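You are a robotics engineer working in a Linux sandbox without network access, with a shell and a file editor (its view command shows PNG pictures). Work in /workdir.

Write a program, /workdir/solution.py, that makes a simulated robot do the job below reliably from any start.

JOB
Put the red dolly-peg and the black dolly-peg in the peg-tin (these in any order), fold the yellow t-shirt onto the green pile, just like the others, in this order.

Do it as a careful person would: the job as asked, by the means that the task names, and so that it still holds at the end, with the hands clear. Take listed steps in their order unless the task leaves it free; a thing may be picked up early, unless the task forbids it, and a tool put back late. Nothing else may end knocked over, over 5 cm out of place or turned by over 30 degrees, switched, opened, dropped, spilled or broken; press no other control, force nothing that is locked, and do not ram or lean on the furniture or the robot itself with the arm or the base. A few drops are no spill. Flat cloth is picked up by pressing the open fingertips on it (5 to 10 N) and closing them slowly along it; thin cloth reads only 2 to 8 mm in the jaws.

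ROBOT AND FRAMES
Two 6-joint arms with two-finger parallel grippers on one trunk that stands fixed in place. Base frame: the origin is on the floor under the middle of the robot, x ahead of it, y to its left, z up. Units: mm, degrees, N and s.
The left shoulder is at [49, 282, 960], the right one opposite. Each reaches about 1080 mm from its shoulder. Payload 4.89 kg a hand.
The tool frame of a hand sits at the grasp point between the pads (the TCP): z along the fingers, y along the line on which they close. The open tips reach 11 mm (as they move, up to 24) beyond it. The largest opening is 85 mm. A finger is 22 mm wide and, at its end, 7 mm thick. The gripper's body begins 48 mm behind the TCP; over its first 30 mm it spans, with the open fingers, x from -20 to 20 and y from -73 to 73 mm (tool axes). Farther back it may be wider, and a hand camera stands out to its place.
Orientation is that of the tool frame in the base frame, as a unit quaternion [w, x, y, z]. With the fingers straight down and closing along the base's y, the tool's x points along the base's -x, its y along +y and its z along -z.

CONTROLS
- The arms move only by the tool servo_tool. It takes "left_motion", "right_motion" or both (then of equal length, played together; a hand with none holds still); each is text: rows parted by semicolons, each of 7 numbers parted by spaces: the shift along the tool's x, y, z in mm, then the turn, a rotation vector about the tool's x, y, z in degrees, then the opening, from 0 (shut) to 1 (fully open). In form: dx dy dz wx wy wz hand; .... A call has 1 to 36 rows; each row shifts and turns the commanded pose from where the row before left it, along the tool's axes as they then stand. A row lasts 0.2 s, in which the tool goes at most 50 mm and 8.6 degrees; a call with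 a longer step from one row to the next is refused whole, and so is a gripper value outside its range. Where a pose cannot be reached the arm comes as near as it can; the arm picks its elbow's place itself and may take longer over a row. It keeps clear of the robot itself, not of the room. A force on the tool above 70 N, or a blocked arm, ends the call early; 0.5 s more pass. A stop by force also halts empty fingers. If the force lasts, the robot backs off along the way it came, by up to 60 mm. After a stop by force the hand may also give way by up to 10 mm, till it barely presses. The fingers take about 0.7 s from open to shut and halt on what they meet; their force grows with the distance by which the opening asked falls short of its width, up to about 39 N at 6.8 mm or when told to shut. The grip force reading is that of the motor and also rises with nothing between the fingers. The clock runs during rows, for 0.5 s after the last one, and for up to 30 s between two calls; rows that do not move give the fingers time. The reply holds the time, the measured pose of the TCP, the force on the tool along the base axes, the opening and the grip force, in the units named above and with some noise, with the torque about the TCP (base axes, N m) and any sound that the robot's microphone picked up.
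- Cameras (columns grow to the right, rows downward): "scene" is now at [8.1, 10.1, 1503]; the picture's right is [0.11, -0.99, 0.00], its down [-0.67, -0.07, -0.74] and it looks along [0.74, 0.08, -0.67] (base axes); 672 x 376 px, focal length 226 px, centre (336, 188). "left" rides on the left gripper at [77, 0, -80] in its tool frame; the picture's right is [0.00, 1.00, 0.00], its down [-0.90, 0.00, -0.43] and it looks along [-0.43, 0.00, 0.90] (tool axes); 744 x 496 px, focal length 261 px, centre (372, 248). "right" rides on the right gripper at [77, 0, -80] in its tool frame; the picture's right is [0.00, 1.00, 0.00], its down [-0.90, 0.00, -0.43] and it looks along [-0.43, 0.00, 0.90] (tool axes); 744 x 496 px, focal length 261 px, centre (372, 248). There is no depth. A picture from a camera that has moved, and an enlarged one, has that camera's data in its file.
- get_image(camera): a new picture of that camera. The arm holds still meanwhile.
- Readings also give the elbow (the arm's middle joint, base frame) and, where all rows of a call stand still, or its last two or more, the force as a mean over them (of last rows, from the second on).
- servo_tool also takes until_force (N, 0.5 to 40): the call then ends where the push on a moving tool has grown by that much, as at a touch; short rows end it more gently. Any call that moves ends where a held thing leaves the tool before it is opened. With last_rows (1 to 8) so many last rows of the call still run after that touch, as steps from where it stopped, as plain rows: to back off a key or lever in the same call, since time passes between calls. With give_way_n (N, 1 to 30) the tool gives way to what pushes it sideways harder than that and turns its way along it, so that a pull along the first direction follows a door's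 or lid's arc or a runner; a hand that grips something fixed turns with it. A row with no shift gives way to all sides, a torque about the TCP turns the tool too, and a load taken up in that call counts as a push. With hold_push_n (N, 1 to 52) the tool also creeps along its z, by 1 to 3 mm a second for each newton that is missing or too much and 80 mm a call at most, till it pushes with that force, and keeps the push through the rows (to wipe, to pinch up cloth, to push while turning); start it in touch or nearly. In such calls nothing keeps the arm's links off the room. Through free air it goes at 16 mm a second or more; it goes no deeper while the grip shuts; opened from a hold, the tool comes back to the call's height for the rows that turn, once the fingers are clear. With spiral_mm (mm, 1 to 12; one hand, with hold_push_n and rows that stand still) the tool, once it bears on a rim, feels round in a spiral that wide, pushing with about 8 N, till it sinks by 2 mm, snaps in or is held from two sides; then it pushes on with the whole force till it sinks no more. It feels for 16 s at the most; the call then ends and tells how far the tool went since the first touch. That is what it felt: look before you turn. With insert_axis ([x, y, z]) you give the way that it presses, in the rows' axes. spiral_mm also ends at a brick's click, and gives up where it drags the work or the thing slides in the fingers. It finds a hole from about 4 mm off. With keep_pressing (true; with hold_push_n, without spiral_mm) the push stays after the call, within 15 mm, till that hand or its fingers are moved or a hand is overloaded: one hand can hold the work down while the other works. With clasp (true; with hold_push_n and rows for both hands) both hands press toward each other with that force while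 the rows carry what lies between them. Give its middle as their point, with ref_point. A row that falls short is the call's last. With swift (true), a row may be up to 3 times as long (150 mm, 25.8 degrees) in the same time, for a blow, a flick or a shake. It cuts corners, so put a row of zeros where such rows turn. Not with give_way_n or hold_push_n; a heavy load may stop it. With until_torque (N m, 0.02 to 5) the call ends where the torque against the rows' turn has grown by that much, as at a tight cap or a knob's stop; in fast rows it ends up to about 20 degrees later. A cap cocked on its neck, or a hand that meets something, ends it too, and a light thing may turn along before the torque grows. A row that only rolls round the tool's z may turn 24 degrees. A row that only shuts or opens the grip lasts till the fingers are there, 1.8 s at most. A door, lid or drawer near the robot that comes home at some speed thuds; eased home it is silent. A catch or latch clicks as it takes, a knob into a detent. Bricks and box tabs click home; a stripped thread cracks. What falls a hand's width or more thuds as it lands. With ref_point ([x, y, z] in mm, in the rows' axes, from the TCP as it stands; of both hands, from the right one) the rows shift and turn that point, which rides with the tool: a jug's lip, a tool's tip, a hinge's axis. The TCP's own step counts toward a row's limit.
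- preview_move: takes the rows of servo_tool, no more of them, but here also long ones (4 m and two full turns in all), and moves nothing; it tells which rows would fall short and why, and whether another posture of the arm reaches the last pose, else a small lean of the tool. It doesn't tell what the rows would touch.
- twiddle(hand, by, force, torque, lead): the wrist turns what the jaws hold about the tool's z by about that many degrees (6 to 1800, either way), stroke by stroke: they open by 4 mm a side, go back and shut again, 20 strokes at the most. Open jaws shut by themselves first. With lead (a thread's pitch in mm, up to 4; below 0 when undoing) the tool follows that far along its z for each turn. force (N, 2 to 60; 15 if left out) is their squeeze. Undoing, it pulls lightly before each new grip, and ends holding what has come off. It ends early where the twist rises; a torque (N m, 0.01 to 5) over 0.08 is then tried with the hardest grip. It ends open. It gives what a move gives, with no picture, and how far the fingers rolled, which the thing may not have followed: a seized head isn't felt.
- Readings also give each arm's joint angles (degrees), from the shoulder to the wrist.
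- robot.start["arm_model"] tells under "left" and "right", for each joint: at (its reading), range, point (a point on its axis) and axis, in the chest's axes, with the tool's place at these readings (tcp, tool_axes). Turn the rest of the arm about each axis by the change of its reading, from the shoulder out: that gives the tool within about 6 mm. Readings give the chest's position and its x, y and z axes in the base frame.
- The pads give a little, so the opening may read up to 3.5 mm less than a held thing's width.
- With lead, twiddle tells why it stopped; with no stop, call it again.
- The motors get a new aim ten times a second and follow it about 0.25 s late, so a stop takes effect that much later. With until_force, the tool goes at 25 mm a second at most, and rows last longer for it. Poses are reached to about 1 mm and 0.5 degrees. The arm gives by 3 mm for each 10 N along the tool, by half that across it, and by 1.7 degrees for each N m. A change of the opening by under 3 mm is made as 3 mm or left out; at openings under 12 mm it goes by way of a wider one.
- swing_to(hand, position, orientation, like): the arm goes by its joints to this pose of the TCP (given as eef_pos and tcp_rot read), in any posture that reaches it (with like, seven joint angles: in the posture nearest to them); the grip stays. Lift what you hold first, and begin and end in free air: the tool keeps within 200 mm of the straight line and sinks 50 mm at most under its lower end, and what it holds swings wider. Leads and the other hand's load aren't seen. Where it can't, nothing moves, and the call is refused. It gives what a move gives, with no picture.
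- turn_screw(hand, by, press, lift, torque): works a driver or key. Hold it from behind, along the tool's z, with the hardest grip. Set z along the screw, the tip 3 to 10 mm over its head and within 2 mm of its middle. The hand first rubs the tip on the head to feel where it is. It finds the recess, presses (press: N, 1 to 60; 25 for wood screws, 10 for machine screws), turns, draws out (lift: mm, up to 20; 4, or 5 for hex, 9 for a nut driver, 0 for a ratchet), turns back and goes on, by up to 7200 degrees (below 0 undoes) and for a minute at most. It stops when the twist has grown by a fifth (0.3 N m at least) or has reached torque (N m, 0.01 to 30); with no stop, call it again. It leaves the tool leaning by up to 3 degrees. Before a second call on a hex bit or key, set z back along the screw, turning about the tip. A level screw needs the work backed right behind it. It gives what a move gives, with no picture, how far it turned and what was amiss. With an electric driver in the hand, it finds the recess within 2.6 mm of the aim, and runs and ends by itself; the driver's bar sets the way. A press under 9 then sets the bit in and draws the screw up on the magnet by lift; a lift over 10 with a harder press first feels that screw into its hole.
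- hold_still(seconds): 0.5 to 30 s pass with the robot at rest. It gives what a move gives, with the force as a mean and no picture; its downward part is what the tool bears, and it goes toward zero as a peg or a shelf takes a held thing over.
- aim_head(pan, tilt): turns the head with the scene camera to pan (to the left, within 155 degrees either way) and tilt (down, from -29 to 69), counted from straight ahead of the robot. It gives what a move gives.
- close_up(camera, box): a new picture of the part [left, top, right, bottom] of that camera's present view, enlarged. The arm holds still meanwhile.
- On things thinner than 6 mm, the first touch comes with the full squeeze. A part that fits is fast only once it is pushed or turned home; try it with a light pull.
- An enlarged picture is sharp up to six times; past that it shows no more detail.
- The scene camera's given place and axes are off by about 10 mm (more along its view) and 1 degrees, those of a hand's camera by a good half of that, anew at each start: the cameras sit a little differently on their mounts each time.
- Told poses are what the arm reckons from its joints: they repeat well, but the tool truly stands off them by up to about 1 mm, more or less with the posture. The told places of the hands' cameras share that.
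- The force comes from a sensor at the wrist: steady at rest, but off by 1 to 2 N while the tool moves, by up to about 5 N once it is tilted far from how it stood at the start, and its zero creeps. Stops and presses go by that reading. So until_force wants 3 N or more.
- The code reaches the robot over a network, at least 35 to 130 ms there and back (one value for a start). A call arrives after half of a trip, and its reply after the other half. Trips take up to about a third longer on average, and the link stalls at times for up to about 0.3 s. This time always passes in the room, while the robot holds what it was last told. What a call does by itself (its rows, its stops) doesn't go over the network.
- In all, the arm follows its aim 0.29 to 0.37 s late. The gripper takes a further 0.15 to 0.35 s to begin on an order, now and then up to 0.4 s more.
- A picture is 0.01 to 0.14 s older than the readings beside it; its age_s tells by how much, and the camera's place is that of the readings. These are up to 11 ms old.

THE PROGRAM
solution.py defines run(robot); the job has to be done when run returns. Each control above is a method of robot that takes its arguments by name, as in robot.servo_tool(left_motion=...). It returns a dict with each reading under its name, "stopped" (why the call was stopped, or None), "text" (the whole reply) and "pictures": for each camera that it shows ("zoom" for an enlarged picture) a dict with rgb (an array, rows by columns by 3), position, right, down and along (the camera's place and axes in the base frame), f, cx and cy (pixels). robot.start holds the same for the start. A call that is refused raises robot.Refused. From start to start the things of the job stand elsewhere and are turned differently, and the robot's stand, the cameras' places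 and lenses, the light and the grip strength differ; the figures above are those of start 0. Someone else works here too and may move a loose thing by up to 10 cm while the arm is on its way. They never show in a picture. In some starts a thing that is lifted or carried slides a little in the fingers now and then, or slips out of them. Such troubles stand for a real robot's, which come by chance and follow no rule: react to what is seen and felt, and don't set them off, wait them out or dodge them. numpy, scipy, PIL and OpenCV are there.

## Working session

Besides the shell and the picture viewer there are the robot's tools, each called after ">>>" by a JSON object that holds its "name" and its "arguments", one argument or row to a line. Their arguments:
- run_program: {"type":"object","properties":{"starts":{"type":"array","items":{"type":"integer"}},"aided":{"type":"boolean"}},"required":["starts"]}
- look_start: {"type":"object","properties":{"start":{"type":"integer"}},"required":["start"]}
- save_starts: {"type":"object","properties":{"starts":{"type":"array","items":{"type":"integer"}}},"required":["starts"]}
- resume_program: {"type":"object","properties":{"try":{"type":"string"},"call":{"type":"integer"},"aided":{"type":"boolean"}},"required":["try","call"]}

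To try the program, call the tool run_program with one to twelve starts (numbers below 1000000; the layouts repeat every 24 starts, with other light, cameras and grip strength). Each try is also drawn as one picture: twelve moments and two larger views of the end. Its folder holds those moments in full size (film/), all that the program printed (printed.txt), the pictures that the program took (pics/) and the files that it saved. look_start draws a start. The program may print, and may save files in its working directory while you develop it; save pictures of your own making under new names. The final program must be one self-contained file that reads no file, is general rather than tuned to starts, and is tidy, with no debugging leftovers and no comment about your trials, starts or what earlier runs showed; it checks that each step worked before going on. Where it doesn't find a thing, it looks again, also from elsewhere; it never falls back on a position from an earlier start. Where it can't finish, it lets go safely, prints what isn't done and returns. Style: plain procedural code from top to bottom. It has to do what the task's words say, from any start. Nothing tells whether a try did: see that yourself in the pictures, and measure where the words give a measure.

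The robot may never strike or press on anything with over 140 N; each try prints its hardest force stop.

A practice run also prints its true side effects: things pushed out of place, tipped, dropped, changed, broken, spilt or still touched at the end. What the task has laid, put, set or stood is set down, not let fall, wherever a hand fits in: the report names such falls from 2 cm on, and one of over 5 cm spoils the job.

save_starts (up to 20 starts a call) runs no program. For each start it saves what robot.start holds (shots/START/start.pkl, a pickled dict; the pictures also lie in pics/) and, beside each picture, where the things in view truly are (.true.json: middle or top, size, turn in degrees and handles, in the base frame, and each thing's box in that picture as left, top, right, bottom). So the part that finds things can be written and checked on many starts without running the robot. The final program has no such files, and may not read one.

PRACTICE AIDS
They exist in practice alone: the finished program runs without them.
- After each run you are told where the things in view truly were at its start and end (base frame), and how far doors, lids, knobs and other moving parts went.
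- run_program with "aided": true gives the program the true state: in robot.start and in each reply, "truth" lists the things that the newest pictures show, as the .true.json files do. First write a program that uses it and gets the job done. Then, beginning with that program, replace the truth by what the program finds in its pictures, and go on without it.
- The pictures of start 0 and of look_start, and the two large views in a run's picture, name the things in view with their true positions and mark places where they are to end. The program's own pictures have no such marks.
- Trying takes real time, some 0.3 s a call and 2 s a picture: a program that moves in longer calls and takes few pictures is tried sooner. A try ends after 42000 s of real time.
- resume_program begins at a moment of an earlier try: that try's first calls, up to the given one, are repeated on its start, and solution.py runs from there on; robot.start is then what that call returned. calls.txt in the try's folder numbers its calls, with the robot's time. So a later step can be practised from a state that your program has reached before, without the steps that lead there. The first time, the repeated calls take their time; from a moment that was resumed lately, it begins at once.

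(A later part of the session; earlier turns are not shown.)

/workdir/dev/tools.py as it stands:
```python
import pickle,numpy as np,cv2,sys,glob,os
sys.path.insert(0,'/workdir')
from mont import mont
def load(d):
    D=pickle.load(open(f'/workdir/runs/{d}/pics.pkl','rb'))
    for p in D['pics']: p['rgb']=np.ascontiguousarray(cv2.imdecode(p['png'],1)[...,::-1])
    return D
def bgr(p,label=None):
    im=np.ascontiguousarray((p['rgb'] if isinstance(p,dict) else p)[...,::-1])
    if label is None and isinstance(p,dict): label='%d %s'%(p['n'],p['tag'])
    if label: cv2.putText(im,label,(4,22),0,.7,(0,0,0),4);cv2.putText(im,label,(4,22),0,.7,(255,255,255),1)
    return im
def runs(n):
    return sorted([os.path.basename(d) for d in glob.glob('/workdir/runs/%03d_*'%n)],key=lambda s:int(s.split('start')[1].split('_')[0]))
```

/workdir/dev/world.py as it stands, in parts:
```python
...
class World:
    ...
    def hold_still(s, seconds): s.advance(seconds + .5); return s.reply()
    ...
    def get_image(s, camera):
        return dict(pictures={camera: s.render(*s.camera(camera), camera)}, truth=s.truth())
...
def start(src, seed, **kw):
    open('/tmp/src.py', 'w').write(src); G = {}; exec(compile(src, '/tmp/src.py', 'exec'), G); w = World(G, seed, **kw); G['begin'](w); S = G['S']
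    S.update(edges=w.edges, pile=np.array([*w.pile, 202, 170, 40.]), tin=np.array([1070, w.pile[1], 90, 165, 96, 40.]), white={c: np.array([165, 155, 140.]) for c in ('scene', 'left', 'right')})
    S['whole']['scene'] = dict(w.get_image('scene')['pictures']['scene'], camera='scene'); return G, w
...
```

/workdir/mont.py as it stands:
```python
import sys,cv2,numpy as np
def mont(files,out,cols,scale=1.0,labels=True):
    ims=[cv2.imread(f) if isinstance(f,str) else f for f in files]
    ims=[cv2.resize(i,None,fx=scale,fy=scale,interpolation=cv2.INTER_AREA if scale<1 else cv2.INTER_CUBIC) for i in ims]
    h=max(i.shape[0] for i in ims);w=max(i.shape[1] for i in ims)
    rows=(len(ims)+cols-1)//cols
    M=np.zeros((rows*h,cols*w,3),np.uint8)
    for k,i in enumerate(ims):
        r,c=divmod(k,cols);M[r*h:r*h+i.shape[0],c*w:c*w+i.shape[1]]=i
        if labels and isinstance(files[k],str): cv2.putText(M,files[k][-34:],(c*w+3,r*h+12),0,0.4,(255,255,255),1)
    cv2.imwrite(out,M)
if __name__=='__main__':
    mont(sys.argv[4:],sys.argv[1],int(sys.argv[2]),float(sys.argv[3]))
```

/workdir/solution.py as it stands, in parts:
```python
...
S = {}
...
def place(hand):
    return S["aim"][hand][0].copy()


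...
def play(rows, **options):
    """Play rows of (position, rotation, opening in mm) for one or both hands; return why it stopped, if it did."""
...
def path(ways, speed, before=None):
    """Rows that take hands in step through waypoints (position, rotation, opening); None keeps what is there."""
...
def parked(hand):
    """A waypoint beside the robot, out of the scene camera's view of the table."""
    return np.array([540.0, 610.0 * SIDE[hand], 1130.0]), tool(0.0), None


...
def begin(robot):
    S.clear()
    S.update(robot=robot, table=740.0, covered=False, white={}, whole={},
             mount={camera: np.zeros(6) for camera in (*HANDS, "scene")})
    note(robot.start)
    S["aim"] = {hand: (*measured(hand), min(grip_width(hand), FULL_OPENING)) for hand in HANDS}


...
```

View /workdir/v/c.png

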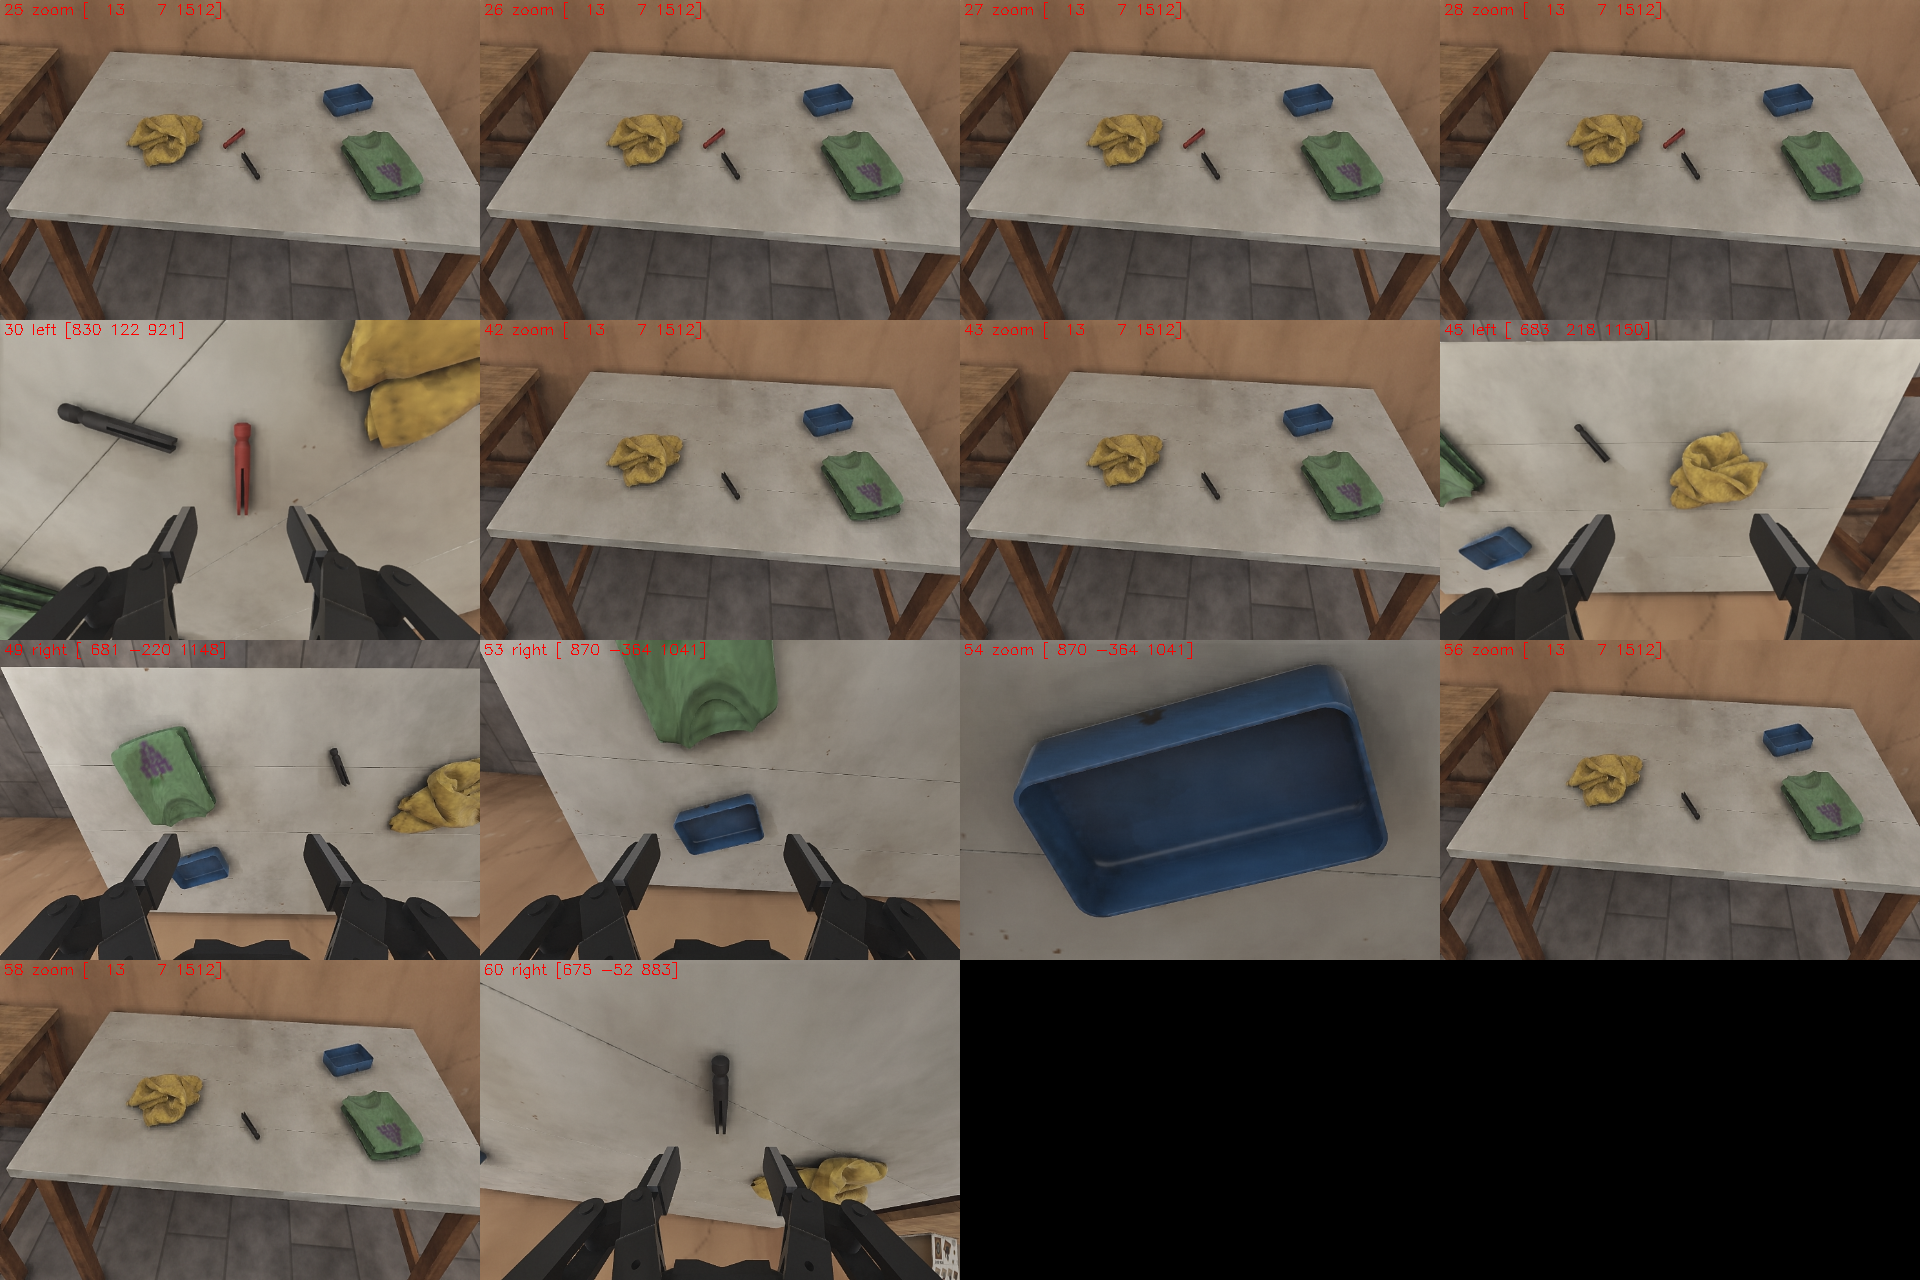

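View /workdir/runs/024_start173/film.png

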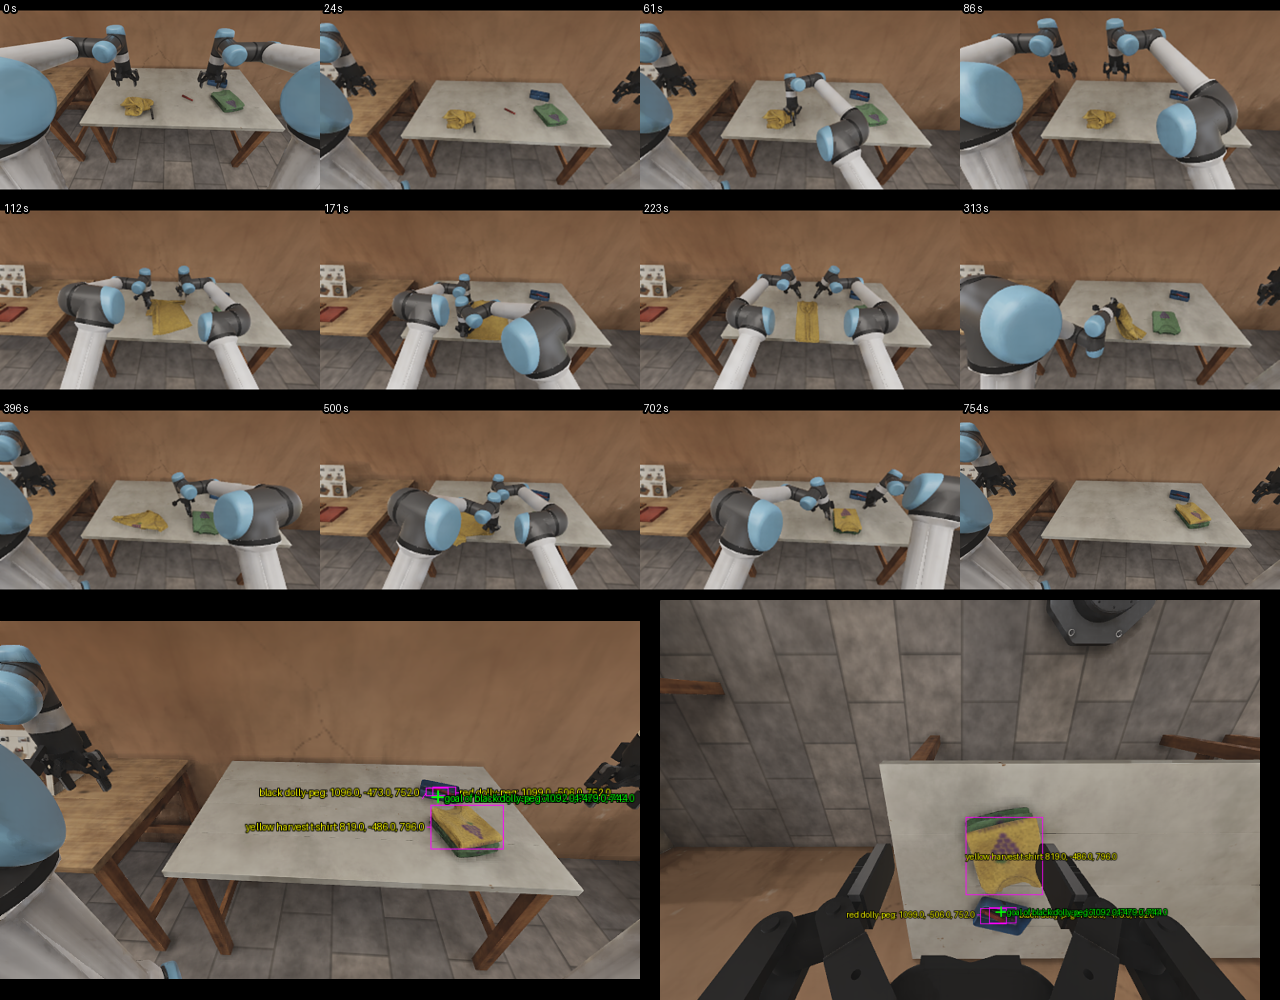

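```bash
cd /workdir && cat > dev/probe1.py <<'E'
def run(robot):
    print(robot.start["text"])
    for k in range(2):
        r = robot.get_image(camera="left")
        print([(t["name"], t.get("centre")) for t in r.get("truth", []) if "peg" in t["name"]])
        r = robot.get_image(camera="scene")
        print([(t["name"], t.get("centre")) for t in r.get("truth", []) if "peg" in t["name"]])
        r = robot.hold_still(seconds=0.5)
        print(r["text"])
    raise RuntimeError("probe over")
E
cp dev/probe1.py solution.py
```

```text
(no output)
```

>>> {"name": "resume_program", "arguments": {
  "try": "024_start180",
  "call": 32,
  "aided": true
}}

```text
start 180: the program crashed; ended at 40 s after 6 calls; force stops 0; side effects: pw dolly is still touched; picture: runs/025_start180/film.png
truly, at the start (base frame, mm): red dolly-peg middle [891.0, 74.0, 748.0], turned -39.0 degrees; peg tin top [1106.0, -352.0, 744.0], turned -68.0 degrees; black dolly-peg middle [784.0, 13.0, 748.0], turned 32.0 degrees; yellow harvest t-shirt middle [869.0, 300.0, 766.0], its own corners (two of the hem, then the upper outer ends) [[886.0, 292.0, 741.0], [857.0, 352.0, 741.0], [838.0, 390.0, 745.0], [929.0, 222.0, 741.0]], the middle of its top edge [878.0, 415.0, 741.0], 24% lying open; folded harvest t-shirt middle [825.0, -400.0, 771.0], turned -72.0 degrees; folded harvest t-shirt middle [823.0, -394.0, 750.0], turned -74.0 degrees
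truly, at the end (base frame, mm): red dolly-peg middle [669.0, -59.0, 760.0], turned -20.0 degrees; peg tin top [1106.0, -352.0, 744.0], turned -68.0 degrees; black dolly-peg middle [784.0, 13.0, 748.0], turned 32.0 degrees; yellow harvest t-shirt middle [869.0, 300.0, 766.0], its own corners (two of the hem, then the upper outer ends) [[886.0, 292.0, 741.0], [857.0, 352.0, 741.0], [838.0, 390.0, 745.0], [929.0, 222.0, 741.0]], the middle of its top edge [878.0, 415.0, 741.0], 24% lying open; folded harvest t-shirt middle [823.0, -394.0, 750.0], turned -74.0 degrees; folded harvest t-shirt middle [825.0, -400.0, 771.0], turned -72.0 degrees
out the tool's z of: [180.0, -160.0]
chest position: [0.1, 0.2, 959.9]
chest axes: [[1.0, 0.0, 0.0], [0.0, 1.0, 0.0], [0.0, 0.0, 1.0]]
head pan, tilt: [4.0, 36.9]
[('red dolly-peg', [670.0, -59.0, 760.0]), ('peg tin', None), ('black dolly-peg', [784.0, 13.0, 748.0])]
[('red dolly-peg', [670.0, -59.0, 760.0]), ('peg tin', None), ('black dolly-peg', [784.0, 13.0, 748.0])]
clock: 38.3
left_eef_pos: [669.5, -58.5, 777.6]
left_tcp_rot: [-0.003, 0.168, 0.986, 0.0]
left_force: [0.3, 0.0, 0.4]
left_mean force: [0.12, -0.13, 0.36]
left_torque: [0.04, 0.06, -0.01]
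left_grip_width: 16.1
left_finger_force: 40.5
left_joint angles: [28.2, 51.2, 0.0, 70.6, 121.4, 90.0, 8.8]
left_elbow: [349.1, 258.1, 1227.0]
right_eef_pos: [540.8, -610.2, 1129.9]
right_tcp_rot: [0.0, -0.003, 1.0, -0.002]
right_force: [0.3, 0.1, 0.3]
right_mean force: [0.01, 0.04, 0.02]
right_torque: [-0.02, 0.06, 0.0]
right_grip_width: 85.2
right_finger_force: 0.1
right_joint angles: [-36.5, 1.0, 0.0, 90.9, 92.0, 90.2, -36.8]
right_elbow: [70.2, -419.0, 1384.9]
chest position: [0.1, 0.2, 959.9]
chest axes: [[1.0, 0.0, 0.0], [0.0, 1.0, 0.0], [0.0, 0.0, 1.0]]
head pan, tilt: [4.0, 36.9]
[('red dolly-peg', [669.0, -59.0, 760.0]), ('peg tin', None), ('black dolly-peg', [784.0, 13.0, 748.0])]
[('red dolly-peg', [669.0, -59.0, 760.0]), ('peg tin', None), ('black dolly-peg', [784.0, 13.0, 748.0])]
clock: 39.5
left_eef_pos: [669.5, -58.5, 777.6]
left_tcp_rot: [-0.003, 0.168, 0.986, 0.0]
left_force: [0.1, -0.2, 0.4]
left_mean force: [0.14, -0.15, 0.38]
left_torque: [0.05, 0.04, -0.01]
left_grip_width: 16.1
left_finger_force: 41.1
left_joint angles: [28.2, 51.2, 0.0, 70.6, 121.4, 90.0, 8.8]
left_elbow: [349.1, 258.1, 1227.0]
right_eef_pos: [540.8, -610.2, 1129.9]
right_tcp_rot: [0.0, -0.003, 1.0, -0.002]
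right_force: [-0.1, 0.0, 0.0]
right_mean force: [0.03, 0.05, 0.02]
right_torque: [0.0, 0.01, 0.01]
right_grip_width: 85.2
right_finger_force: 0.0
right_joint angles: [-36.5, 1.0, 0.0, 90.9, 92.0, 90.2, -36.8]
right_elbow: [70.2, -419.0, 1384.9]
chest position: [0.1, 0.2, 959.9]
chest axes: [[1.0, 0.0, 0.0], [0.0, 1.0, 0.0], [0.0, 0.0, 1.0]]
head pan, tilt: [4.0, 36.9]
Traceback (most recent call last):
  File "solution.py", line 10, in run
    raise RuntimeError("probe over")
RuntimeError: probe over
```

```bash
cd /workdir && cp dev/bak024/solution.py solution.py && md5sum solution.py; d=$(ls -d runs/025*); echo $d; cat $d/printed.txt | cut -c1-400; ls $d/pics
```

```text
a32b460c547ddc369b0fa97bd785d533  solution.py
runs/025_start180
clock: 37.1
left_eef_pos: [669.5, -58.6, 777.4]
left_tcp_rot: [-0.003, 0.168, 0.986, 0.0]
left_force: [0.0, -0.1, 0.1]
left_torque: [0.05, 0.02, -0.01]
left_grip_width: 16.1
left_finger_force: 40.7
left_joint angles: [28.2, 51.2, 0.0, 70.6, 121.5, 90.0, 8.8]
left_elbow: [348.9, 257.8, 1226.1]
right_eef_pos: [540.8, -610.1, 1130.0]
right_tcp_rot: [0.0, -0.003, 1.0, -0.002]
right_force: [0.1, 0.0, 0.1]
right_torque: [0.0, 0.03, 0.01]
right_grip_width: 85.2
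right_finger_force: 0.0
right_joint angles: [-36.5, 1.0, 0.0, 90.9, 92.0, 90.2, -36.8]
right_elbow: [70.2, -419.0, 1384.9]
left joints allow a turn about the tool's z of: [180.0, -160.0]
chest position: [0.1, 0.2, 959.9]
chest axes: [[1.0, 0.0, 0.0], [0.0, 1.0, 0.0], [0.0, 0.0, 1.0]]
head pan, tilt: [4.0, 36.9]
[('red dolly-peg', [670.0, -59.0, 760.0]), ('peg tin', None), ('black dolly-peg', [784.0, 13.0, 748.0])]
[('red dolly-peg', [670.0, -59.0, 760.0]), ('peg tin', None), ('black dolly-peg', [784.0, 13.0, 748.0])]
clock: 38.3
left_eef_pos: [669.5, -58.5, 777.6]
left_tcp_rot: [-0.003, 0.168, 0.986, 0.0]
left_force: [0.3, 0.0, 0.4]
left_mean force: [0.12, -0.13, 0.36]
left_torque: [0.04, 0.06, -0.01]
left_grip_width: 16.1
left_finger_force: 40.5
left_joint angles: [28.2, 51.2, 0.0, 70.6, 121.4, 90.0, 8.8]
left_elbow: [349.1, 258.1, 1227.0]
right_eef_pos: [540.8, -610.2, 1129.9]
right_tcp_rot: [0.0, -0.003, 1.0, -0.002]
right_force: [0.3, 0.1, 0.3]
right_mean force: [0.01, 0.04, 0.02]
right_torque: [-0.02, 0.06, 0.0]
right_grip_width: 85.2
right_finger_force: 0.1
right_joint angles: [-36.5, 1.0, 0.0, 90.9, 92.0, 90.2, -36.8]
right_elbow: [70.2, -419.0, 1384.9]
chest position: [0.1, 0.2, 959.9]
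chest axes: [[1.0, 0.0, 0.0], [0.0, 1.0, 0.0], [0.0, 0.0, 1.0]]
head pan, tilt: [4.0, 36.9]
[('red dolly-peg', [669.0, -59.0, 760.0]), ('peg tin', None), ('black dolly-peg', [784.0, 13.0, 748.0])]
[('red dolly-peg', [669.0, -59.0, 760.0]), ('peg tin', None), ('black dolly-peg', [784.0, 13.0, 748.0])]
clock: 39.5
left_eef_pos: [669.5, -58.5, 777.6]
left_tcp_rot: [-0.003, 0.168, 0.986, 0.0]
left_force: [0.1, -0.2, 0.4]
left_mean force: [0.14, -0.15, 0.38]
left_torque: [0.05, 0.04, -0.01]
left_grip_width: 16.1
left_finger_force: 41.1
left_joint angles: [28.2, 51.2, 0.0, 70.6, 121.4, 90.0, 8.8]
left_elbow: [349.1, 258.1, 1227.0]
right_eef_pos: [540.8, -610.2, 1129.9]
right_tcp_rot: [0.0, -0.003, 1.0, -0.002]
right_force: [-0.1, 0.0, 0.0]
right_mean force: [0.03, 0.05, 0.02]
right_torque: [0.0, 0.01, 0.01]
right_grip_width: 85.2
right_finger_force: 0.0
right_joint angles: [-36.5, 1.0, 0.0, 90.9, 92.0, 90.2, -36.8]
right_elbow: [70.2, -419.0, 1384.9]
chest position: [0.1, 0.2, 959.9]
chest axes: [[1.0, 0.0, 0.0], [0.0, 1.0, 0.0], [0.0, 0.0, 1.0]]
head pan, tilt: [4.0, 36.9]
Traceback (most recent call last):
  File "solution.py", line 10, in run
    raise RuntimeError("probe over")
RuntimeError: probe over
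039_left.json
039_left.png
040_scene.json
040_scene.png
042_left.json
042_left.png
043_scene.json
043_scene.png
```

```bash
cd /workdir && cat > dev/probe2.py <<'E'
def run(robot):
    r = robot.start
    for k in range(4):
        print({k: r.get(k) for k in ("clock", "left_eef_pos", "left_force", "left_grip_width", "left_finger_force", "stopped")})
        r = robot.get_image(camera="left")
        print([(t["name"], t.get("centre"), t.get("yaw")) for t in r.get("truth", []) if "red" in t["name"]])
        r = robot.hold_still(seconds=0.5)
    raise RuntimeError("probe over")
E
cp dev/probe2.py solution.py
```

```text
(no output)
```

>>> {"name": "resume_program", "arguments": {
  "try": "024_start180",
  "call": 34,
  "aided": true
}}

```text
start 180: the program crashed; ended at 44 s after 8 calls; force stops 0; side effects: none; picture: runs/026_start180/film.png
truly, at the start (base frame, mm): red dolly-peg middle [891.0, 74.0, 748.0], turned -39.0 degrees; peg tin top [1106.0, -352.0, 744.0], turned -68.0 degrees; black dolly-peg middle [784.0, 13.0, 748.0], turned 32.0 degrees; yellow harvest t-shirt middle [869.0, 300.0, 766.0], its own corners (two of the hem, then the upper outer ends) [[886.0, 292.0, 741.0], [857.0, 352.0, 741.0], [838.0, 390.0, 745.0], [929.0, 222.0, 741.0]], the middle of its top edge [878.0, 415.0, 741.0], 24% lying open; folded harvest t-shirt middle [825.0, -400.0, 771.0], turned -72.0 degrees; folded harvest t-shirt middle [823.0, -394.0, 750.0], turned -74.0 degrees
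truly, at the end (base frame, mm): red dolly-peg middle [670.0, -58.0, 748.0], turned -20.0 degrees; peg tin top [1106.0, -352.0, 744.0], turned -68.0 degrees; black dolly-peg middle [784.0, 13.0, 748.0], turned 32.0 degrees; yellow harvest t-shirt middle [869.0, 300.0, 766.0], its own corners (two of the hem, then the upper outer ends) [[886.0, 292.0, 741.0], [857.0, 352.0, 741.0], [838.0, 390.0, 745.0], [929.0, 222.0, 741.0]], the middle of its top edge [878.0, 415.0, 741.0], 24% lying open; folded harvest t-shirt middle [823.0, -394.0, 750.0], turned -74.0 degrees; folded harvest t-shirt middle [825.0, -400.0, 771.0], turned -72.0 degrees
{'clock': 39.8, 'left_eef_pos': [669.4, -58.5, 766.0], 'left_force': [0.4, 0.1, 0.3], 'left_grip_width': 33.6, 'left_finger_force': 0.0, 'stopped': None}
[('red dolly-peg', [670.0, -58.0, 748.0], -20.0)]
{'clock': 40.9, 'left_eef_pos': [669.4, -58.5, 766.0], 'left_force': [0.2, 0.1, 0.4], 'left_grip_width': 33.6, 'left_finger_force': 0.1, 'stopped': None}
[('red dolly-peg', [670.0, -58.0, 748.0], -20.0)]
{'clock': 42.1, 'left_eef_pos': [669.4, -58.5, 766.0], 'left_force': [0.2, 0.2, 0.2], 'left_grip_width': 33.6, 'left_finger_force': 0.1, 'stopped': None}
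[('red dolly-peg', [670.0, -58.0, 748.0], -20.0)]
{'clock': 43.2, 'left_eef_pos': [669.4, -58.5, 766.0], 'left_force': [0.2, 0.1, 0.4], 'left_grip_width': 33.6, 'left_finger_force': 0.1, 'stopped': None}
[('red dolly-peg', [670.0, -58.0, 748.0], -20.0)]
Traceback (most recent call last):
  File "solution.py", line 8, in run
    raise RuntimeError("probe over")
RuntimeError: probe over
```

```bash
cd /workdir && cp dev/bak024/solution.py solution.py && md5sum solution.py; d=$(ls -d runs/026*); echo $d; head -12 $d/printed.txt | cut -c1-400; ls $d/pics; python3 - <<'E'
import sys,glob,cv2; sys.path.insert(0,'dev')
from tools import mont
mont([cv2.imread(f) for f in sorted(glob.glob('runs/025*/pics/*left.png'))[:1]+sorted(glob.glob('runs/026*/pics/*left.png'))[:3]],'v/c.png',2)
E
```

```text
a32b460c547ddc369b0fa97bd785d533  solution.py
runs/026_start180
{'clock': 39.8, 'left_eef_pos': [669.4, -58.5, 766.0], 'left_force': [0.4, 0.1, 0.3], 'left_grip_width': 33.6, 'left_finger_force': 0.0, 'stopped': None}
[('red dolly-peg', [670.0, -58.0, 748.0], -20.0)]
{'clock': 40.9, 'left_eef_pos': [669.4, -58.5, 766.0], 'left_force': [0.2, 0.1, 0.4], 'left_grip_width': 33.6, 'left_finger_force': 0.1, 'stopped': None}
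[('red dolly-peg', [670.0, -58.0, 748.0], -20.0)]
{'clock': 42.1, 'left_eef_pos': [669.4, -58.5, 766.0], 'left_force': [0.2, 0.2, 0.2], 'left_grip_width': 33.6, 'left_finger_force': 0.1, 'stopped': None}
[('red dolly-peg', [670.0, -58.0, 748.0], -20.0)]
{'clock': 43.2, 'left_eef_pos': [669.4, -58.5, 766.0], 'left_force': [0.2, 0.1, 0.4], 'left_grip_width': 33.6, 'left_finger_force': 0.1, 'stopped': None}
[('red dolly-peg', [670.0, -58.0, 748.0], -20.0)]
Traceback (most recent call last):
042_left.json
042_left.png
044_left.json
044_left.png
046_left.json
046_left.png
048_left.json
048_left.png
```

View /workdir/v/c.png

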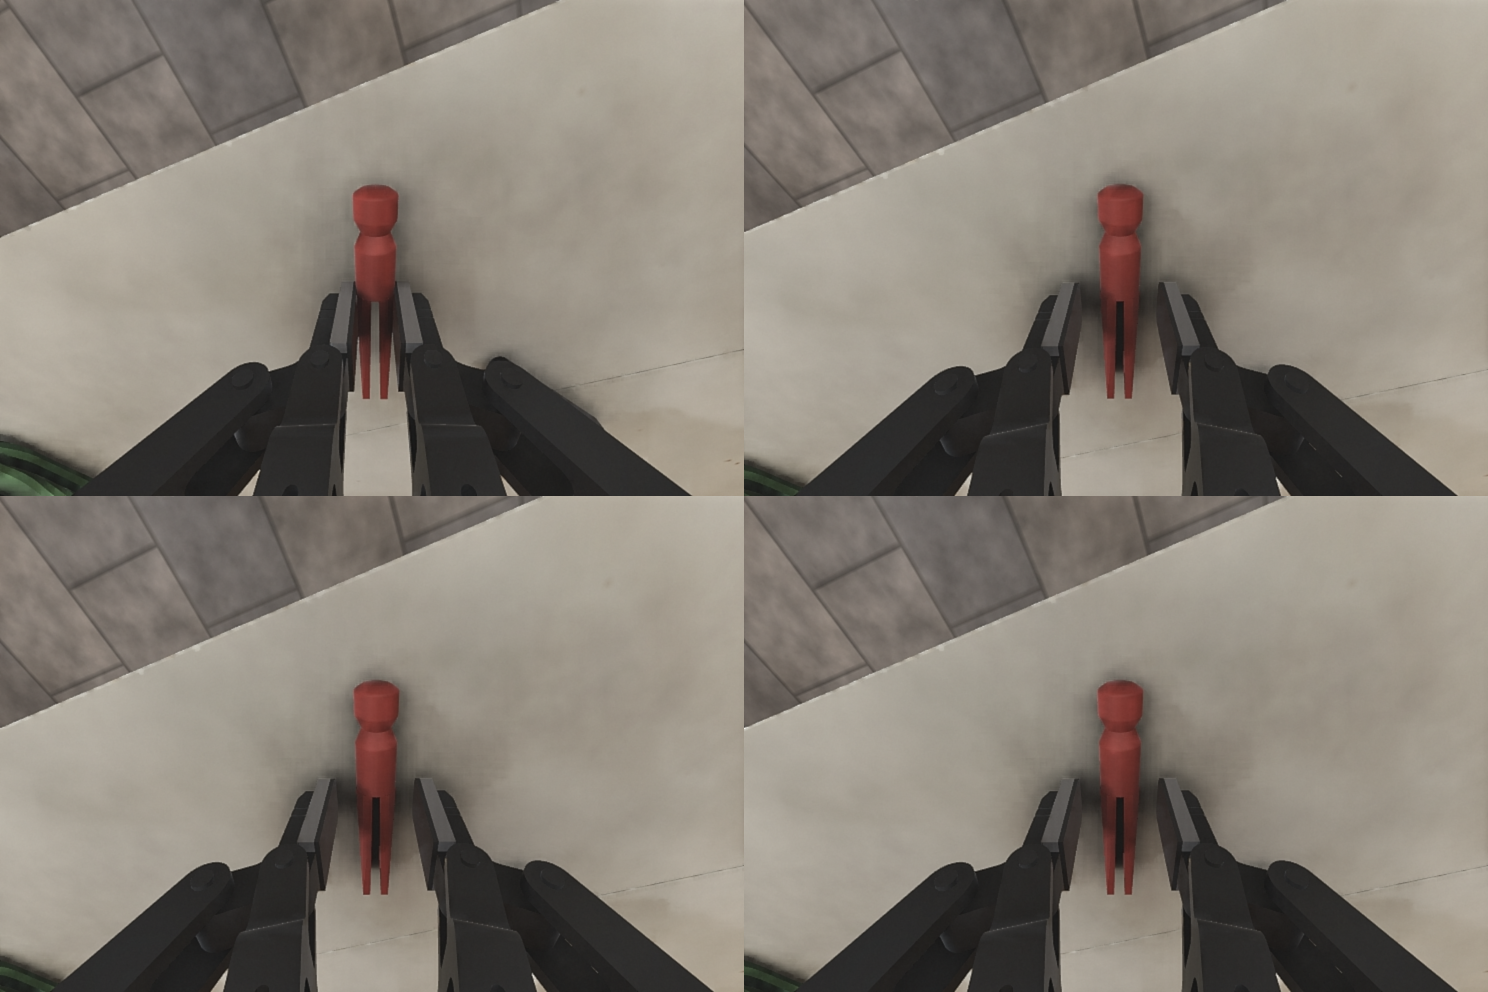

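```bash
cd /workdir && sed -n 120,213p solution.py; grep -n "withdraw(" solution.py; for d in runs/024_start*; do stat -c '%y %n' $d/film.png; done; ls dev | tr '\n' ' '; cat dev/e17.py; cat dev/dbg.py
```

```text
    return min((np.linalg.norm(a[:, None] - b, axis=2) - radii[:, None] - others).min()
               for (a, radii), (b, others) in zip(these, those))


def note(reply):
    S["reply"] = reply
    return reply


def measured(hand):
    w, x, y, z = S["reply"][hand + "_tcp_rot"]
    return np.array(S["reply"][hand + "_eef_pos"], float), Rotation.from_quat([x, y, z, w]).as_matrix()


def grip_width(hand):
    return S["reply"][hand + "_grip_width"]


def place(hand):
    return S["aim"][hand][0].copy()


def row_steps(pose, rows):
    position, rotation = pose[:2]
    steps = []
    for next_position, next_rotation, opening in rows:
        turn = Rotation.from_matrix(rotation.T @ next_rotation).as_rotvec(degrees=True)
        steps.append([*rotation.T @ (next_position - position), *turn, np.clip(opening / FULL_OPENING, 0, 1)])
        position, rotation = next_position, next_rotation
    return np.array(steps)


def play(rows, **options):
    """Play rows of (position, rotation, opening in mm) for one or both hands; return why it stopped, if it did."""
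    count = len(next(iter(rows.values())))
    for first in range(0, count, 36):
        part = {hand: rows[hand][first:first + 36] for hand in rows}
        steps = {hand: row_steps(S["aim"][hand], part[hand]) for hand in part}
        texts = {hand + "_motion": "; ".join(" ".join("%.3f" % v for v in step) for step in steps[hand]) for hand in part}
        sizes = np.linalg.norm(np.vstack(list(steps.values()))[:, :6].reshape(-1, 2, 3), axis=2)
        swift = {"swift": True} if (sizes > (49.9, 8.58)).any() else {}
        reply = note(S["robot"].servo_tool(**texts, **swift, **options))
        misses = {hand: np.linalg.norm(measured(hand)[0] - part[hand][-1][0]) for hand in part}
        stopped = reply["stopped"] or ("fell short" if max(misses.values()) > 22.0 else None)
        for hand in part:
            opening = part[hand][0 if stopped and abs(grip_width(hand) - part[hand][-1][2]) > 10 else -1][2]
            S["aim"][hand] = (*measured(hand), opening) if stopped or misses[hand] > 9.0 else part[hand][-1]
        if stopped:
            return stopped
    return None


def blend(hand, a, b, share):
    """A pose between two others, with the wrist rolled the way round that its joint allows."""
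    position = a[0] + share * (b[0] - a[0])
    swing = Rotation.align_vectors([b[1][:, 2]], [a[1][:, 2]])[0].as_rotvec()
    twist = heading(a[1].T @ Rotation.from_rotvec(-swing).as_matrix() @ b[1][:, 0])
    rolled = posture(hand, *a[:2])[1] - posture(hand, *b[:2])[1]
    twist = rolled + wrap(twist - rolled)
    rotation = Rotation.from_rotvec(share * swing).as_matrix() @ a[1] @ spin(UP, share * twist)
    return position, rotation, a[2] + share * (b[2] - a[2])


def path(ways, speed, before=None):
    """Rows that take hands in step through waypoints (position, rotation, opening); None keeps what is there."""
    rows = {hand: list(before[hand]) if before else [] for hand in ways}
    stations = {}
    for hand, way in ways.items():
        stations[hand] = [rows[hand][-1] if before else S["aim"][hand]]
        for point in way if isinstance(way, list) else [way]:
            last = stations[hand][-1]
            stations[hand].append(tuple(old if new is None else np.asarray(new, float) for old, new in zip(last, point)))
    legs = max(len(way) for way in stations.values()) - 1
    lengths = np.full(legs, 0.05)
    for hand, way in stations.items():
        way += [way[-1]] * (legs + 1 - len(way))
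        for k in range(legs):
            turn = 4 * Rotation.from_matrix(way[k][1].T @ blend(hand, way[k], way[k + 1], 0.25)[1]).magnitude()
            lengths[k] = max(lengths[k], np.linalg.norm(way[k + 1][0] - way[k][0]) / (0.2 * speed),
                             np.degrees(turn) / (16.0 if speed > 240 else 8.2))
    marks = np.concatenate([[0.0], np.cumsum(lengths)])
    paces = np.ones(int(np.ceil(marks[-1])) + (marks[-1] > 2))
    if len(paces) > 2:
        paces[[0, -1]] = 0.5
    for mark in np.cumsum(paces) / paces.sum() * marks[-1]:
        k = min(np.searchsorted(marks, mark) - 1, legs - 1)
        for hand, way in stations.items():
            rows[hand].append(blend(hand, way[k], way[k + 1], (mark - marks[k]) / lengths[k]))
    return rows


def move(ways, speed=220.0, **options):
    return play(path(ways, speed), **options)

225:def withdraw(hands, height=150.0):
601:    withdraw(HANDS)
724:            withdraw([hand])
771:    withdraw([hand])
842:            withdraw(["right"])
848:        withdraw(["right"])
1970-01-01 00:00:00.000000000 +0000 runs/024_start168/film.png
1970-01-01 00:00:00.000000000 +0000 runs/024_start170/film.png
1970-01-01 00:00:00.000000000 +0000 runs/024_start171/film.png
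1970-01-01 00:00:00.000000000 +0000 runs/024_start172/film.png
1970-01-01 00:00:00.000000000 +0000 runs/024_start173/film.png
1970-01-01 00:00:00.000000000 +0000 runs/024_start174/film.png
1970-01-01 00:00:00.000000000 +0000 runs/024_start177/film.png
1970-01-01 00:00:00.000000000 +0000 runs/024_start180/film.png
1970-01-01 00:00:00.000000000 +0000 runs/024_start184/film.png
1970-01-01 00:00:00.000000000 +0000 runs/024_start188/film.png
1970-01-01 00:00:00.000000000 +0000 runs/024_start189/film.png
1970-01-01 00:00:00.000000000 +0000 runs/024_start191/film.png
bak016 bak017 bak018 bak020 bak022 bak024 cloth.py col.py col2.py dbg.py e1.py e10.py e11.py e12.py e13.py e14.py e15.py e16.py e17.py e2.py e3.py e4.py e5.py e6.py e7.py e8.py e9.py fake.py jit.py joints.py l1.py l10.py l11.py l12.py l2.py l3.py l4.py l5.py l6.py l7.py l8.py l9.py lay24.py lib0.py lint.py mkstates.py old2_d_cloth.py old3_e_cloth.py old3_f_fold.py old4_e_cloth.py old4_f_fold.py old5_e_cloth.py old5_f_fold.py old_d_cloth.py oldcal pinches.py probe1.py probe2.py states.pkl t10.py t11.py t12.py t13.py t14.py t15.py t16.py t17.py t18.py t19.py t20.py t21.py t22.py t23.py t24.py t25.py t26.py t27.py t28.py t29.py t30.py t31.py t32.py t7.py t7b.py t7c.py t7d.py t7e.py t8.py t8b.py t8c.py t9.py t9b.py t9c.py t_cal.py t_cloth.py t_e5.py t_lay.py t_peg.py t_peg2.py t_peg3.py t_pile.py times.py tools.py tw.py u1.py u10.py u11.py u12.py u13.py u14.py u15.py u16.py u17.py u2.py u3.py u4.py u5.py u6.py u7.py u8.py u9.py world.py def main(robot):
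    global peg_clearance
    LOG['limit'] = 3000
    if np.linalg.norm(np.subtract(robot.start['pictures']['scene']['position'], [9.0, 14.8, 1505.7])) < 0.3:
        print('prevention off'); peg_clearance = lambda a, b: 99.0
    begin(robot); survey(); done = []
    put_pegs_in_tin(done); say('pegs', done); print(done)
    wipe_fingers()
logged_run = run
def run(robot):
    logged_run(robot)
    print('\n'.join(l for l in LOG['lines'] if l.split()[:1] in (['wipe'], ['tin'])))
    raise SystemError('end of a peg experiment; this is not the program for the job')

# ---- development only
import time, pickle
def _wrap_robot(robot):
    class W:
        Refused = robot.Refused
        start = robot.start
        def __getattr__(self, name):
            f = getattr(robot, name)
            def call(**kw):
                if time.time() - LOG['t0'] > LOG['limit']: raise TimeoutError('dev time limit')
                t = time.time(); r = f(**kw); LOG['n'] += 1
                if r.get('truth'): LOG['truth'] = r['truth']
                if name in ('servo_tool', 'hold_still', 'swing_to'):
                    hs = [h for h in HANDS if h + '_motion' in kw] or HANDS
                    n = max([kw[h + '_motion'].count(';') + 1 for h in HANDS if h + '_motion' in kw] or [0])
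                    LOG['lines'].append('#%d t=%.1f real %.0f rows %d %s ' % (LOG['n'], r['clock'], time.time() - t, n, {k: v for k, v in kw.items() if 'motion' not in k} or '') + ' '.join('%s %s F%s w%.1f g%.0f' % (h[0], r[h + '_eef_pos'], r[h + '_force'], r[h + '_grip_width'], r[h + '_finger_force']) for h in hs) + ' ' + (r['stopped'] or '')[:90] + ''.join(' | ' + l for l in r['text'].split('\n') if any(w in l for w in ('short', 'sound', 'heard', 'clear', 'slid', 'left the'))))
                elif name in ('get_image', 'close_up'):
                    y = [t for t in r.get('truth') or [] if 'yellow' in t['name']]
                    LOG['lines'].append('#%d %s %s ' % (LOG['n'], name, kw['camera']) + (str({k: (np.array(v).astype(int).tolist() if k != 'lies_open' else v) for k, v in y[0].items() if k not in ('name', 'box', 'corners')}) if y else ''))
                    p = dict(list(r['pictures'].values())[0]) if len(r['pictures']) == 1 else dict(r['pictures']['zoom' if name == 'close_up' else kw['camera']])
                    p['png'] = cv2.imencode('.png', p.pop('rgb')[..., ::-1])[1]
                    p.update(n=LOG['n'], camera=kw['camera'], truth=r.get('truth'), reply={k: v for k, v in S['reply'].items() if k not in ('pictures', 'text', 'arm_model', 'truth')}, tag=LOG['tag'], table=S['table'], mount={k: v.copy() for k, v in S['mount'].items()}, white=dict(S['white']))
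                    LOG['pics'].append(p)
                return r
            return call
    return W()
LOG = dict(t0=time.time(), limit=3000, n=0, lines=[], pics=[], tag='', truth=None, data={})
def say(*a):
    LOG['lines'].append('   ' + ' '.join(str(np.round(x, 1).tolist() if isinstance(x, (np.ndarray, float, np.floating)) else x) for x in a))
def tag(t):
    LOG['tag'] = t; say('==', t)
def truth(name):
    return [t for t in LOG['truth'] if name in t['name']][0]
LAYOUTS = {0: [501, 251, 1065], 1: [572, 184, 1082], 2: [563, 345, 1028], 3: [616, 477, 1101], 4: [642, 328, 1091], 5: [533, 173, 1010], 6: [500, 253, 1098], 7: [589, 334, 1046], 8: [603, 254, 1076], 9: [680, 157, 1002], 10: [501, 252, 1075], 11: [584, 194, 1091], 12: [540, 342, 1048], 13: [544, 135, 1088], 14: [651, 407, 996], 15: [664, 418, 1036], 16: [561, 435, 1102], 17: [577, 224, 1075], 18: [607, 229, 1068], 19: [550, 544, 1031], 20: [453, 403, 1104], 21: [660, 432, 1077], 22: [590, 466, 1023], 23: [526, 349, 1061]}
def layout(robot):
    return min(LAYOUTS, key=lambda k: np.linalg.norm(np.subtract(LAYOUTS[k], robot.start['left_eef_pos'])))
final_run = run
def run(robot):
    t0 = time.time(); LOG['truth'] = robot.start.get('truth')
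    try:
        main(_wrap_robot(robot))
    except Exception:
        import traceback; say(traceback.format_exc()); print(traceback.format_exc()[-500:])
    finally:
        open('log.txt', 'w').write('\n'.join(LOG['lines']) + '\n')
        pickle.dump(dict(pics=LOG['pics'], data=LOG['data']), open('pics.pkl', 'wb'))
        print('real %.0f' % (time.time() - t0))
def dev_look(what):
    t = LOG['tag']; LOG['tag'] = what
    c = above(S['pile'][:2], 40.0) if what in ('laid', 'end') else (held_spot('left') + held_spot('right')) / 2 + ((0, 0, -90) if what == 'hanging' else (60, 0, 0))
    take('scene', [c + (x, y, z) for x in (-150, 150) for y in (-170, 170) for z in (-20, 20)])
    if what in ('open', 'gripped', 'hanging'): take('left'); take('right')
    LOG['tag'] = t
```

```bash
cd /workdir && python3 - <<'E'
import glob,json,os
# which whole tries used the relay: a hand picture low over the table followed by table views with no look at the tin in between
for d in sorted(glob.glob('runs/0[12][0-9]_start*')):
    fs=sorted(glob.glob(d+'/pics/*.json'))
    seq=[]
    for f in fs:
        n,c=os.path.basename(f)[:-5].split('_'); 
        if int(n)<24 or int(n)>75: continue
        z=json.load(open(f))['position'][2]
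        seq.append((c,z))
    hits=[c for (c,z),(c2,z2) in zip(seq,seq[1:]) if c in('left','right') and z<945 and c2=='zoom' and z2>1400]
    if hits: print(d,int(d.split('start')[1])%24,hits)
E
```

```text
runs/013_start13 13 ['right']
runs/013_start19 19 ['left']
runs/013_start20 20 ['right']
runs/013_start22 22 ['right', 'right']
runs/014_start19 19 ['left']
runs/015_start0 0 ['right']
runs/015_start19 19 ['right', 'left']
runs/016_start12 12 ['left']
runs/016_start3 3 ['left']
runs/017_start0 0 ['right']
runs/017_start12 12 ['left']
runs/017_start13 13 ['right']
runs/017_start19 19 ['left']
runs/017_start2 2 ['right']
runs/017_start23 23 ['right']
runs/017_start9 9 ['right']
runs/018_start123 3 ['right']
runs/020_start146 2 ['right']
runs/020_start148 4 ['right']
runs/020_start151 7 ['right', 'right']
runs/020_start153 9 ['right', 'right']
runs/020_start156 12 ['left']
runs/020_start163 19 ['left']
runs/020_start165 21 ['right']
runs/021_start130 10 ['right', 'right']
runs/021_start131 11 ['right']
runs/021_start151 7 ['right']
runs/021_start163 19 ['left']
runs/022_start182 14 ['right']
runs/022_start187 19 ['left']
runs/023_start187 19 ['left']
runs/024_start168 0 ['right']
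runs/024_start180 12 ['left']
runs/024_start188 20 ['right']
```

```bash
cd /workdir && cat dev/bak024/solution.py > dev/probe3.py && cat >> dev/probe3.py <<'E'


def run(robot):
    begin(robot)
    lifted = place("left"); lifted[2] = 890.0
    rows = path({"left": [(lifted, None, None), parked("left")]}, 450.0)
    print([np.round(r[0]).tolist() for r in rows["left"]])
    print(play(rows))
    print([l for l in S["reply"]["text"].split("\n") if not l.startswith(("right", "chest", "head"))])
    for k in range(2):
        r = robot.get_image(camera="scene")
        print([(t["name"], t.get("centre"), t.get("yaw")) for t in r.get("truth", []) if "red" in t["name"]])
        r = robot.hold_still(seconds=0.5)
    raise RuntimeError("probe over")
E
cp dev/probe3.py solution.py
```

```text
(no output)
```

>>> {"name": "resume_program", "arguments": {
  "try": "024_start180",
  "call": 34,
  "aided": true
}}

```text
start 180: the program crashed; ended at 45 s after 5 calls; force stops 0; side effects: none; picture: runs/027_start180/film.png
truly, at the start (base frame, mm): red dolly-peg middle [891.0, 74.0, 748.0], turned -39.0 degrees; peg tin top [1106.0, -352.0, 744.0], turned -68.0 degrees; black dolly-peg middle [784.0, 13.0, 748.0], turned 32.0 degrees; yellow harvest t-shirt middle [869.0, 300.0, 766.0], its own corners (two of the hem, then the upper outer ends) [[886.0, 292.0, 741.0], [857.0, 352.0, 741.0], [838.0, 390.0, 745.0], [929.0, 222.0, 741.0]], the middle of its top edge [878.0, 415.0, 741.0], 24% lying open; folded harvest t-shirt middle [825.0, -400.0, 771.0], turned -72.0 degrees; folded harvest t-shirt middle [823.0, -394.0, 750.0], turned -74.0 degrees
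truly, at the end (base frame, mm): red dolly-peg middle [670.0, -58.0, 748.0], turned -20.0 degrees; peg tin top [1106.0, -352.0, 744.0], turned -68.0 degrees; black dolly-peg middle [784.0, 13.0, 748.0], turned 32.0 degrees; yellow harvest t-shirt middle [869.0, 300.0, 766.0], its own corners (two of the hem, then the upper outer ends) [[886.0, 292.0, 741.0], [857.0, 352.0, 741.0], [838.0, 390.0, 745.0], [929.0, 222.0, 741.0]], the middle of its top edge [878.0, 415.0, 741.0], 24% lying open
[[669.0, -58.0, 808.0], [669.0, -56.0, 891.0], [654.0, 23.0, 919.0], [639.0, 101.0, 947.0], [623.0, 179.0, 975.0], [608.0, 258.0, 1003.0], [593.0, 336.0, 1032.0], [578.0, 414.0, 1060.0], [563.0, 493.0, 1088.0], [548.0, 571.0, 1116.0], [540.0, 610.0, 1130.0]]
None
['clock: 42.7', 'left_eef_pos: [539.3, 610.1, 1129.1]', 'left_tcp_rot: [-0.001, -0.003, 1.0, -0.004]', 'left_force: [0.1, -0.8, 0.0]', 'left_torque: [0.13, 0.01, -0.02]', 'left_grip_width: 33.6', 'left_finger_force: 0.0', 'left_joint angles: [-36.8, 1.0, 0.0, 91.0, 91.6, 89.7, -36.6]', 'left_elbow: [70.1, 419.0, 1385.1]', "left joints allow a turn about the tool's z of: [130.0, -210.0]"]
[('red dolly-peg', [670.0, -58.0, 748.0], -20.0)]
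[('red dolly-peg', [670.0, -58.0, 748.0], -20.0)]
Traceback (most recent call last):
  File "solution.py", line 1852, in run
    raise RuntimeError("probe over")
RuntimeError: probe over
```

```bash
cd /workdir && cp dev/bak024/solution.py solution.py && md5sum solution.py; d=$(ls -d runs/027*); echo $d; head -8 $d/printed.txt | cut -c1-1200; ls $d/film
```

```text
a32b460c547ddc369b0fa97bd785d533  solution.py
runs/027_start180
[[669.0, -58.0, 808.0], [669.0, -56.0, 891.0], [654.0, 23.0, 919.0], [639.0, 101.0, 947.0], [623.0, 179.0, 975.0], [608.0, 258.0, 1003.0], [593.0, 336.0, 1032.0], [578.0, 414.0, 1060.0], [563.0, 493.0, 1088.0], [548.0, 571.0, 1116.0], [540.0, 610.0, 1130.0]]
None
['clock: 42.7', 'left_eef_pos: [539.3, 610.1, 1129.1]', 'left_tcp_rot: [-0.001, -0.003, 1.0, -0.004]', 'left_force: [0.1, -0.8, 0.0]', 'left_torque: [0.13, 0.01, -0.02]', 'left_grip_width: 33.6', 'left_finger_force: 0.0', 'left_joint angles: [-36.8, 1.0, 0.0, 91.0, 91.6, 89.7, -36.6]', 'left_elbow: [70.1, 419.0, 1385.1]', "left joints allow a turn about the tool's z of: [130.0, -210.0]"]
[('red dolly-peg', [670.0, -58.0, 748.0], -20.0)]
[('red dolly-peg', [670.0, -58.0, 748.0], -20.0)]
Traceback (most recent call last):
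00_34s.png
01_34s.png
02_40s.png
03_40s.png
04_40s.png
05_43s.png
06_43s.png
07_44s.png
08_44s.png
09_44s.png
10_45s.png
11_45s.png
```

```bash
cd /workdir && cat > dev/probe4.py <<'E'
def run(robot):
    print(robot.start["text"][:700])
    for k in range(2):
        r = robot.get_image(camera="scene")
        print([(t["name"], t.get("centre"), t.get("yaw")) for t in r.get("truth", []) if "peg" in t["name"]])
        r = robot.get_image(camera="left")
        print([(t["name"], t.get("centre"), t.get("yaw")) for t in r.get("truth", []) if "peg" in t["name"]])
        r = robot.hold_still(seconds=0.5)
    raise RuntimeError("probe over")
E
cp dev/probe4.py solution.py
```

```text
(no output)
```

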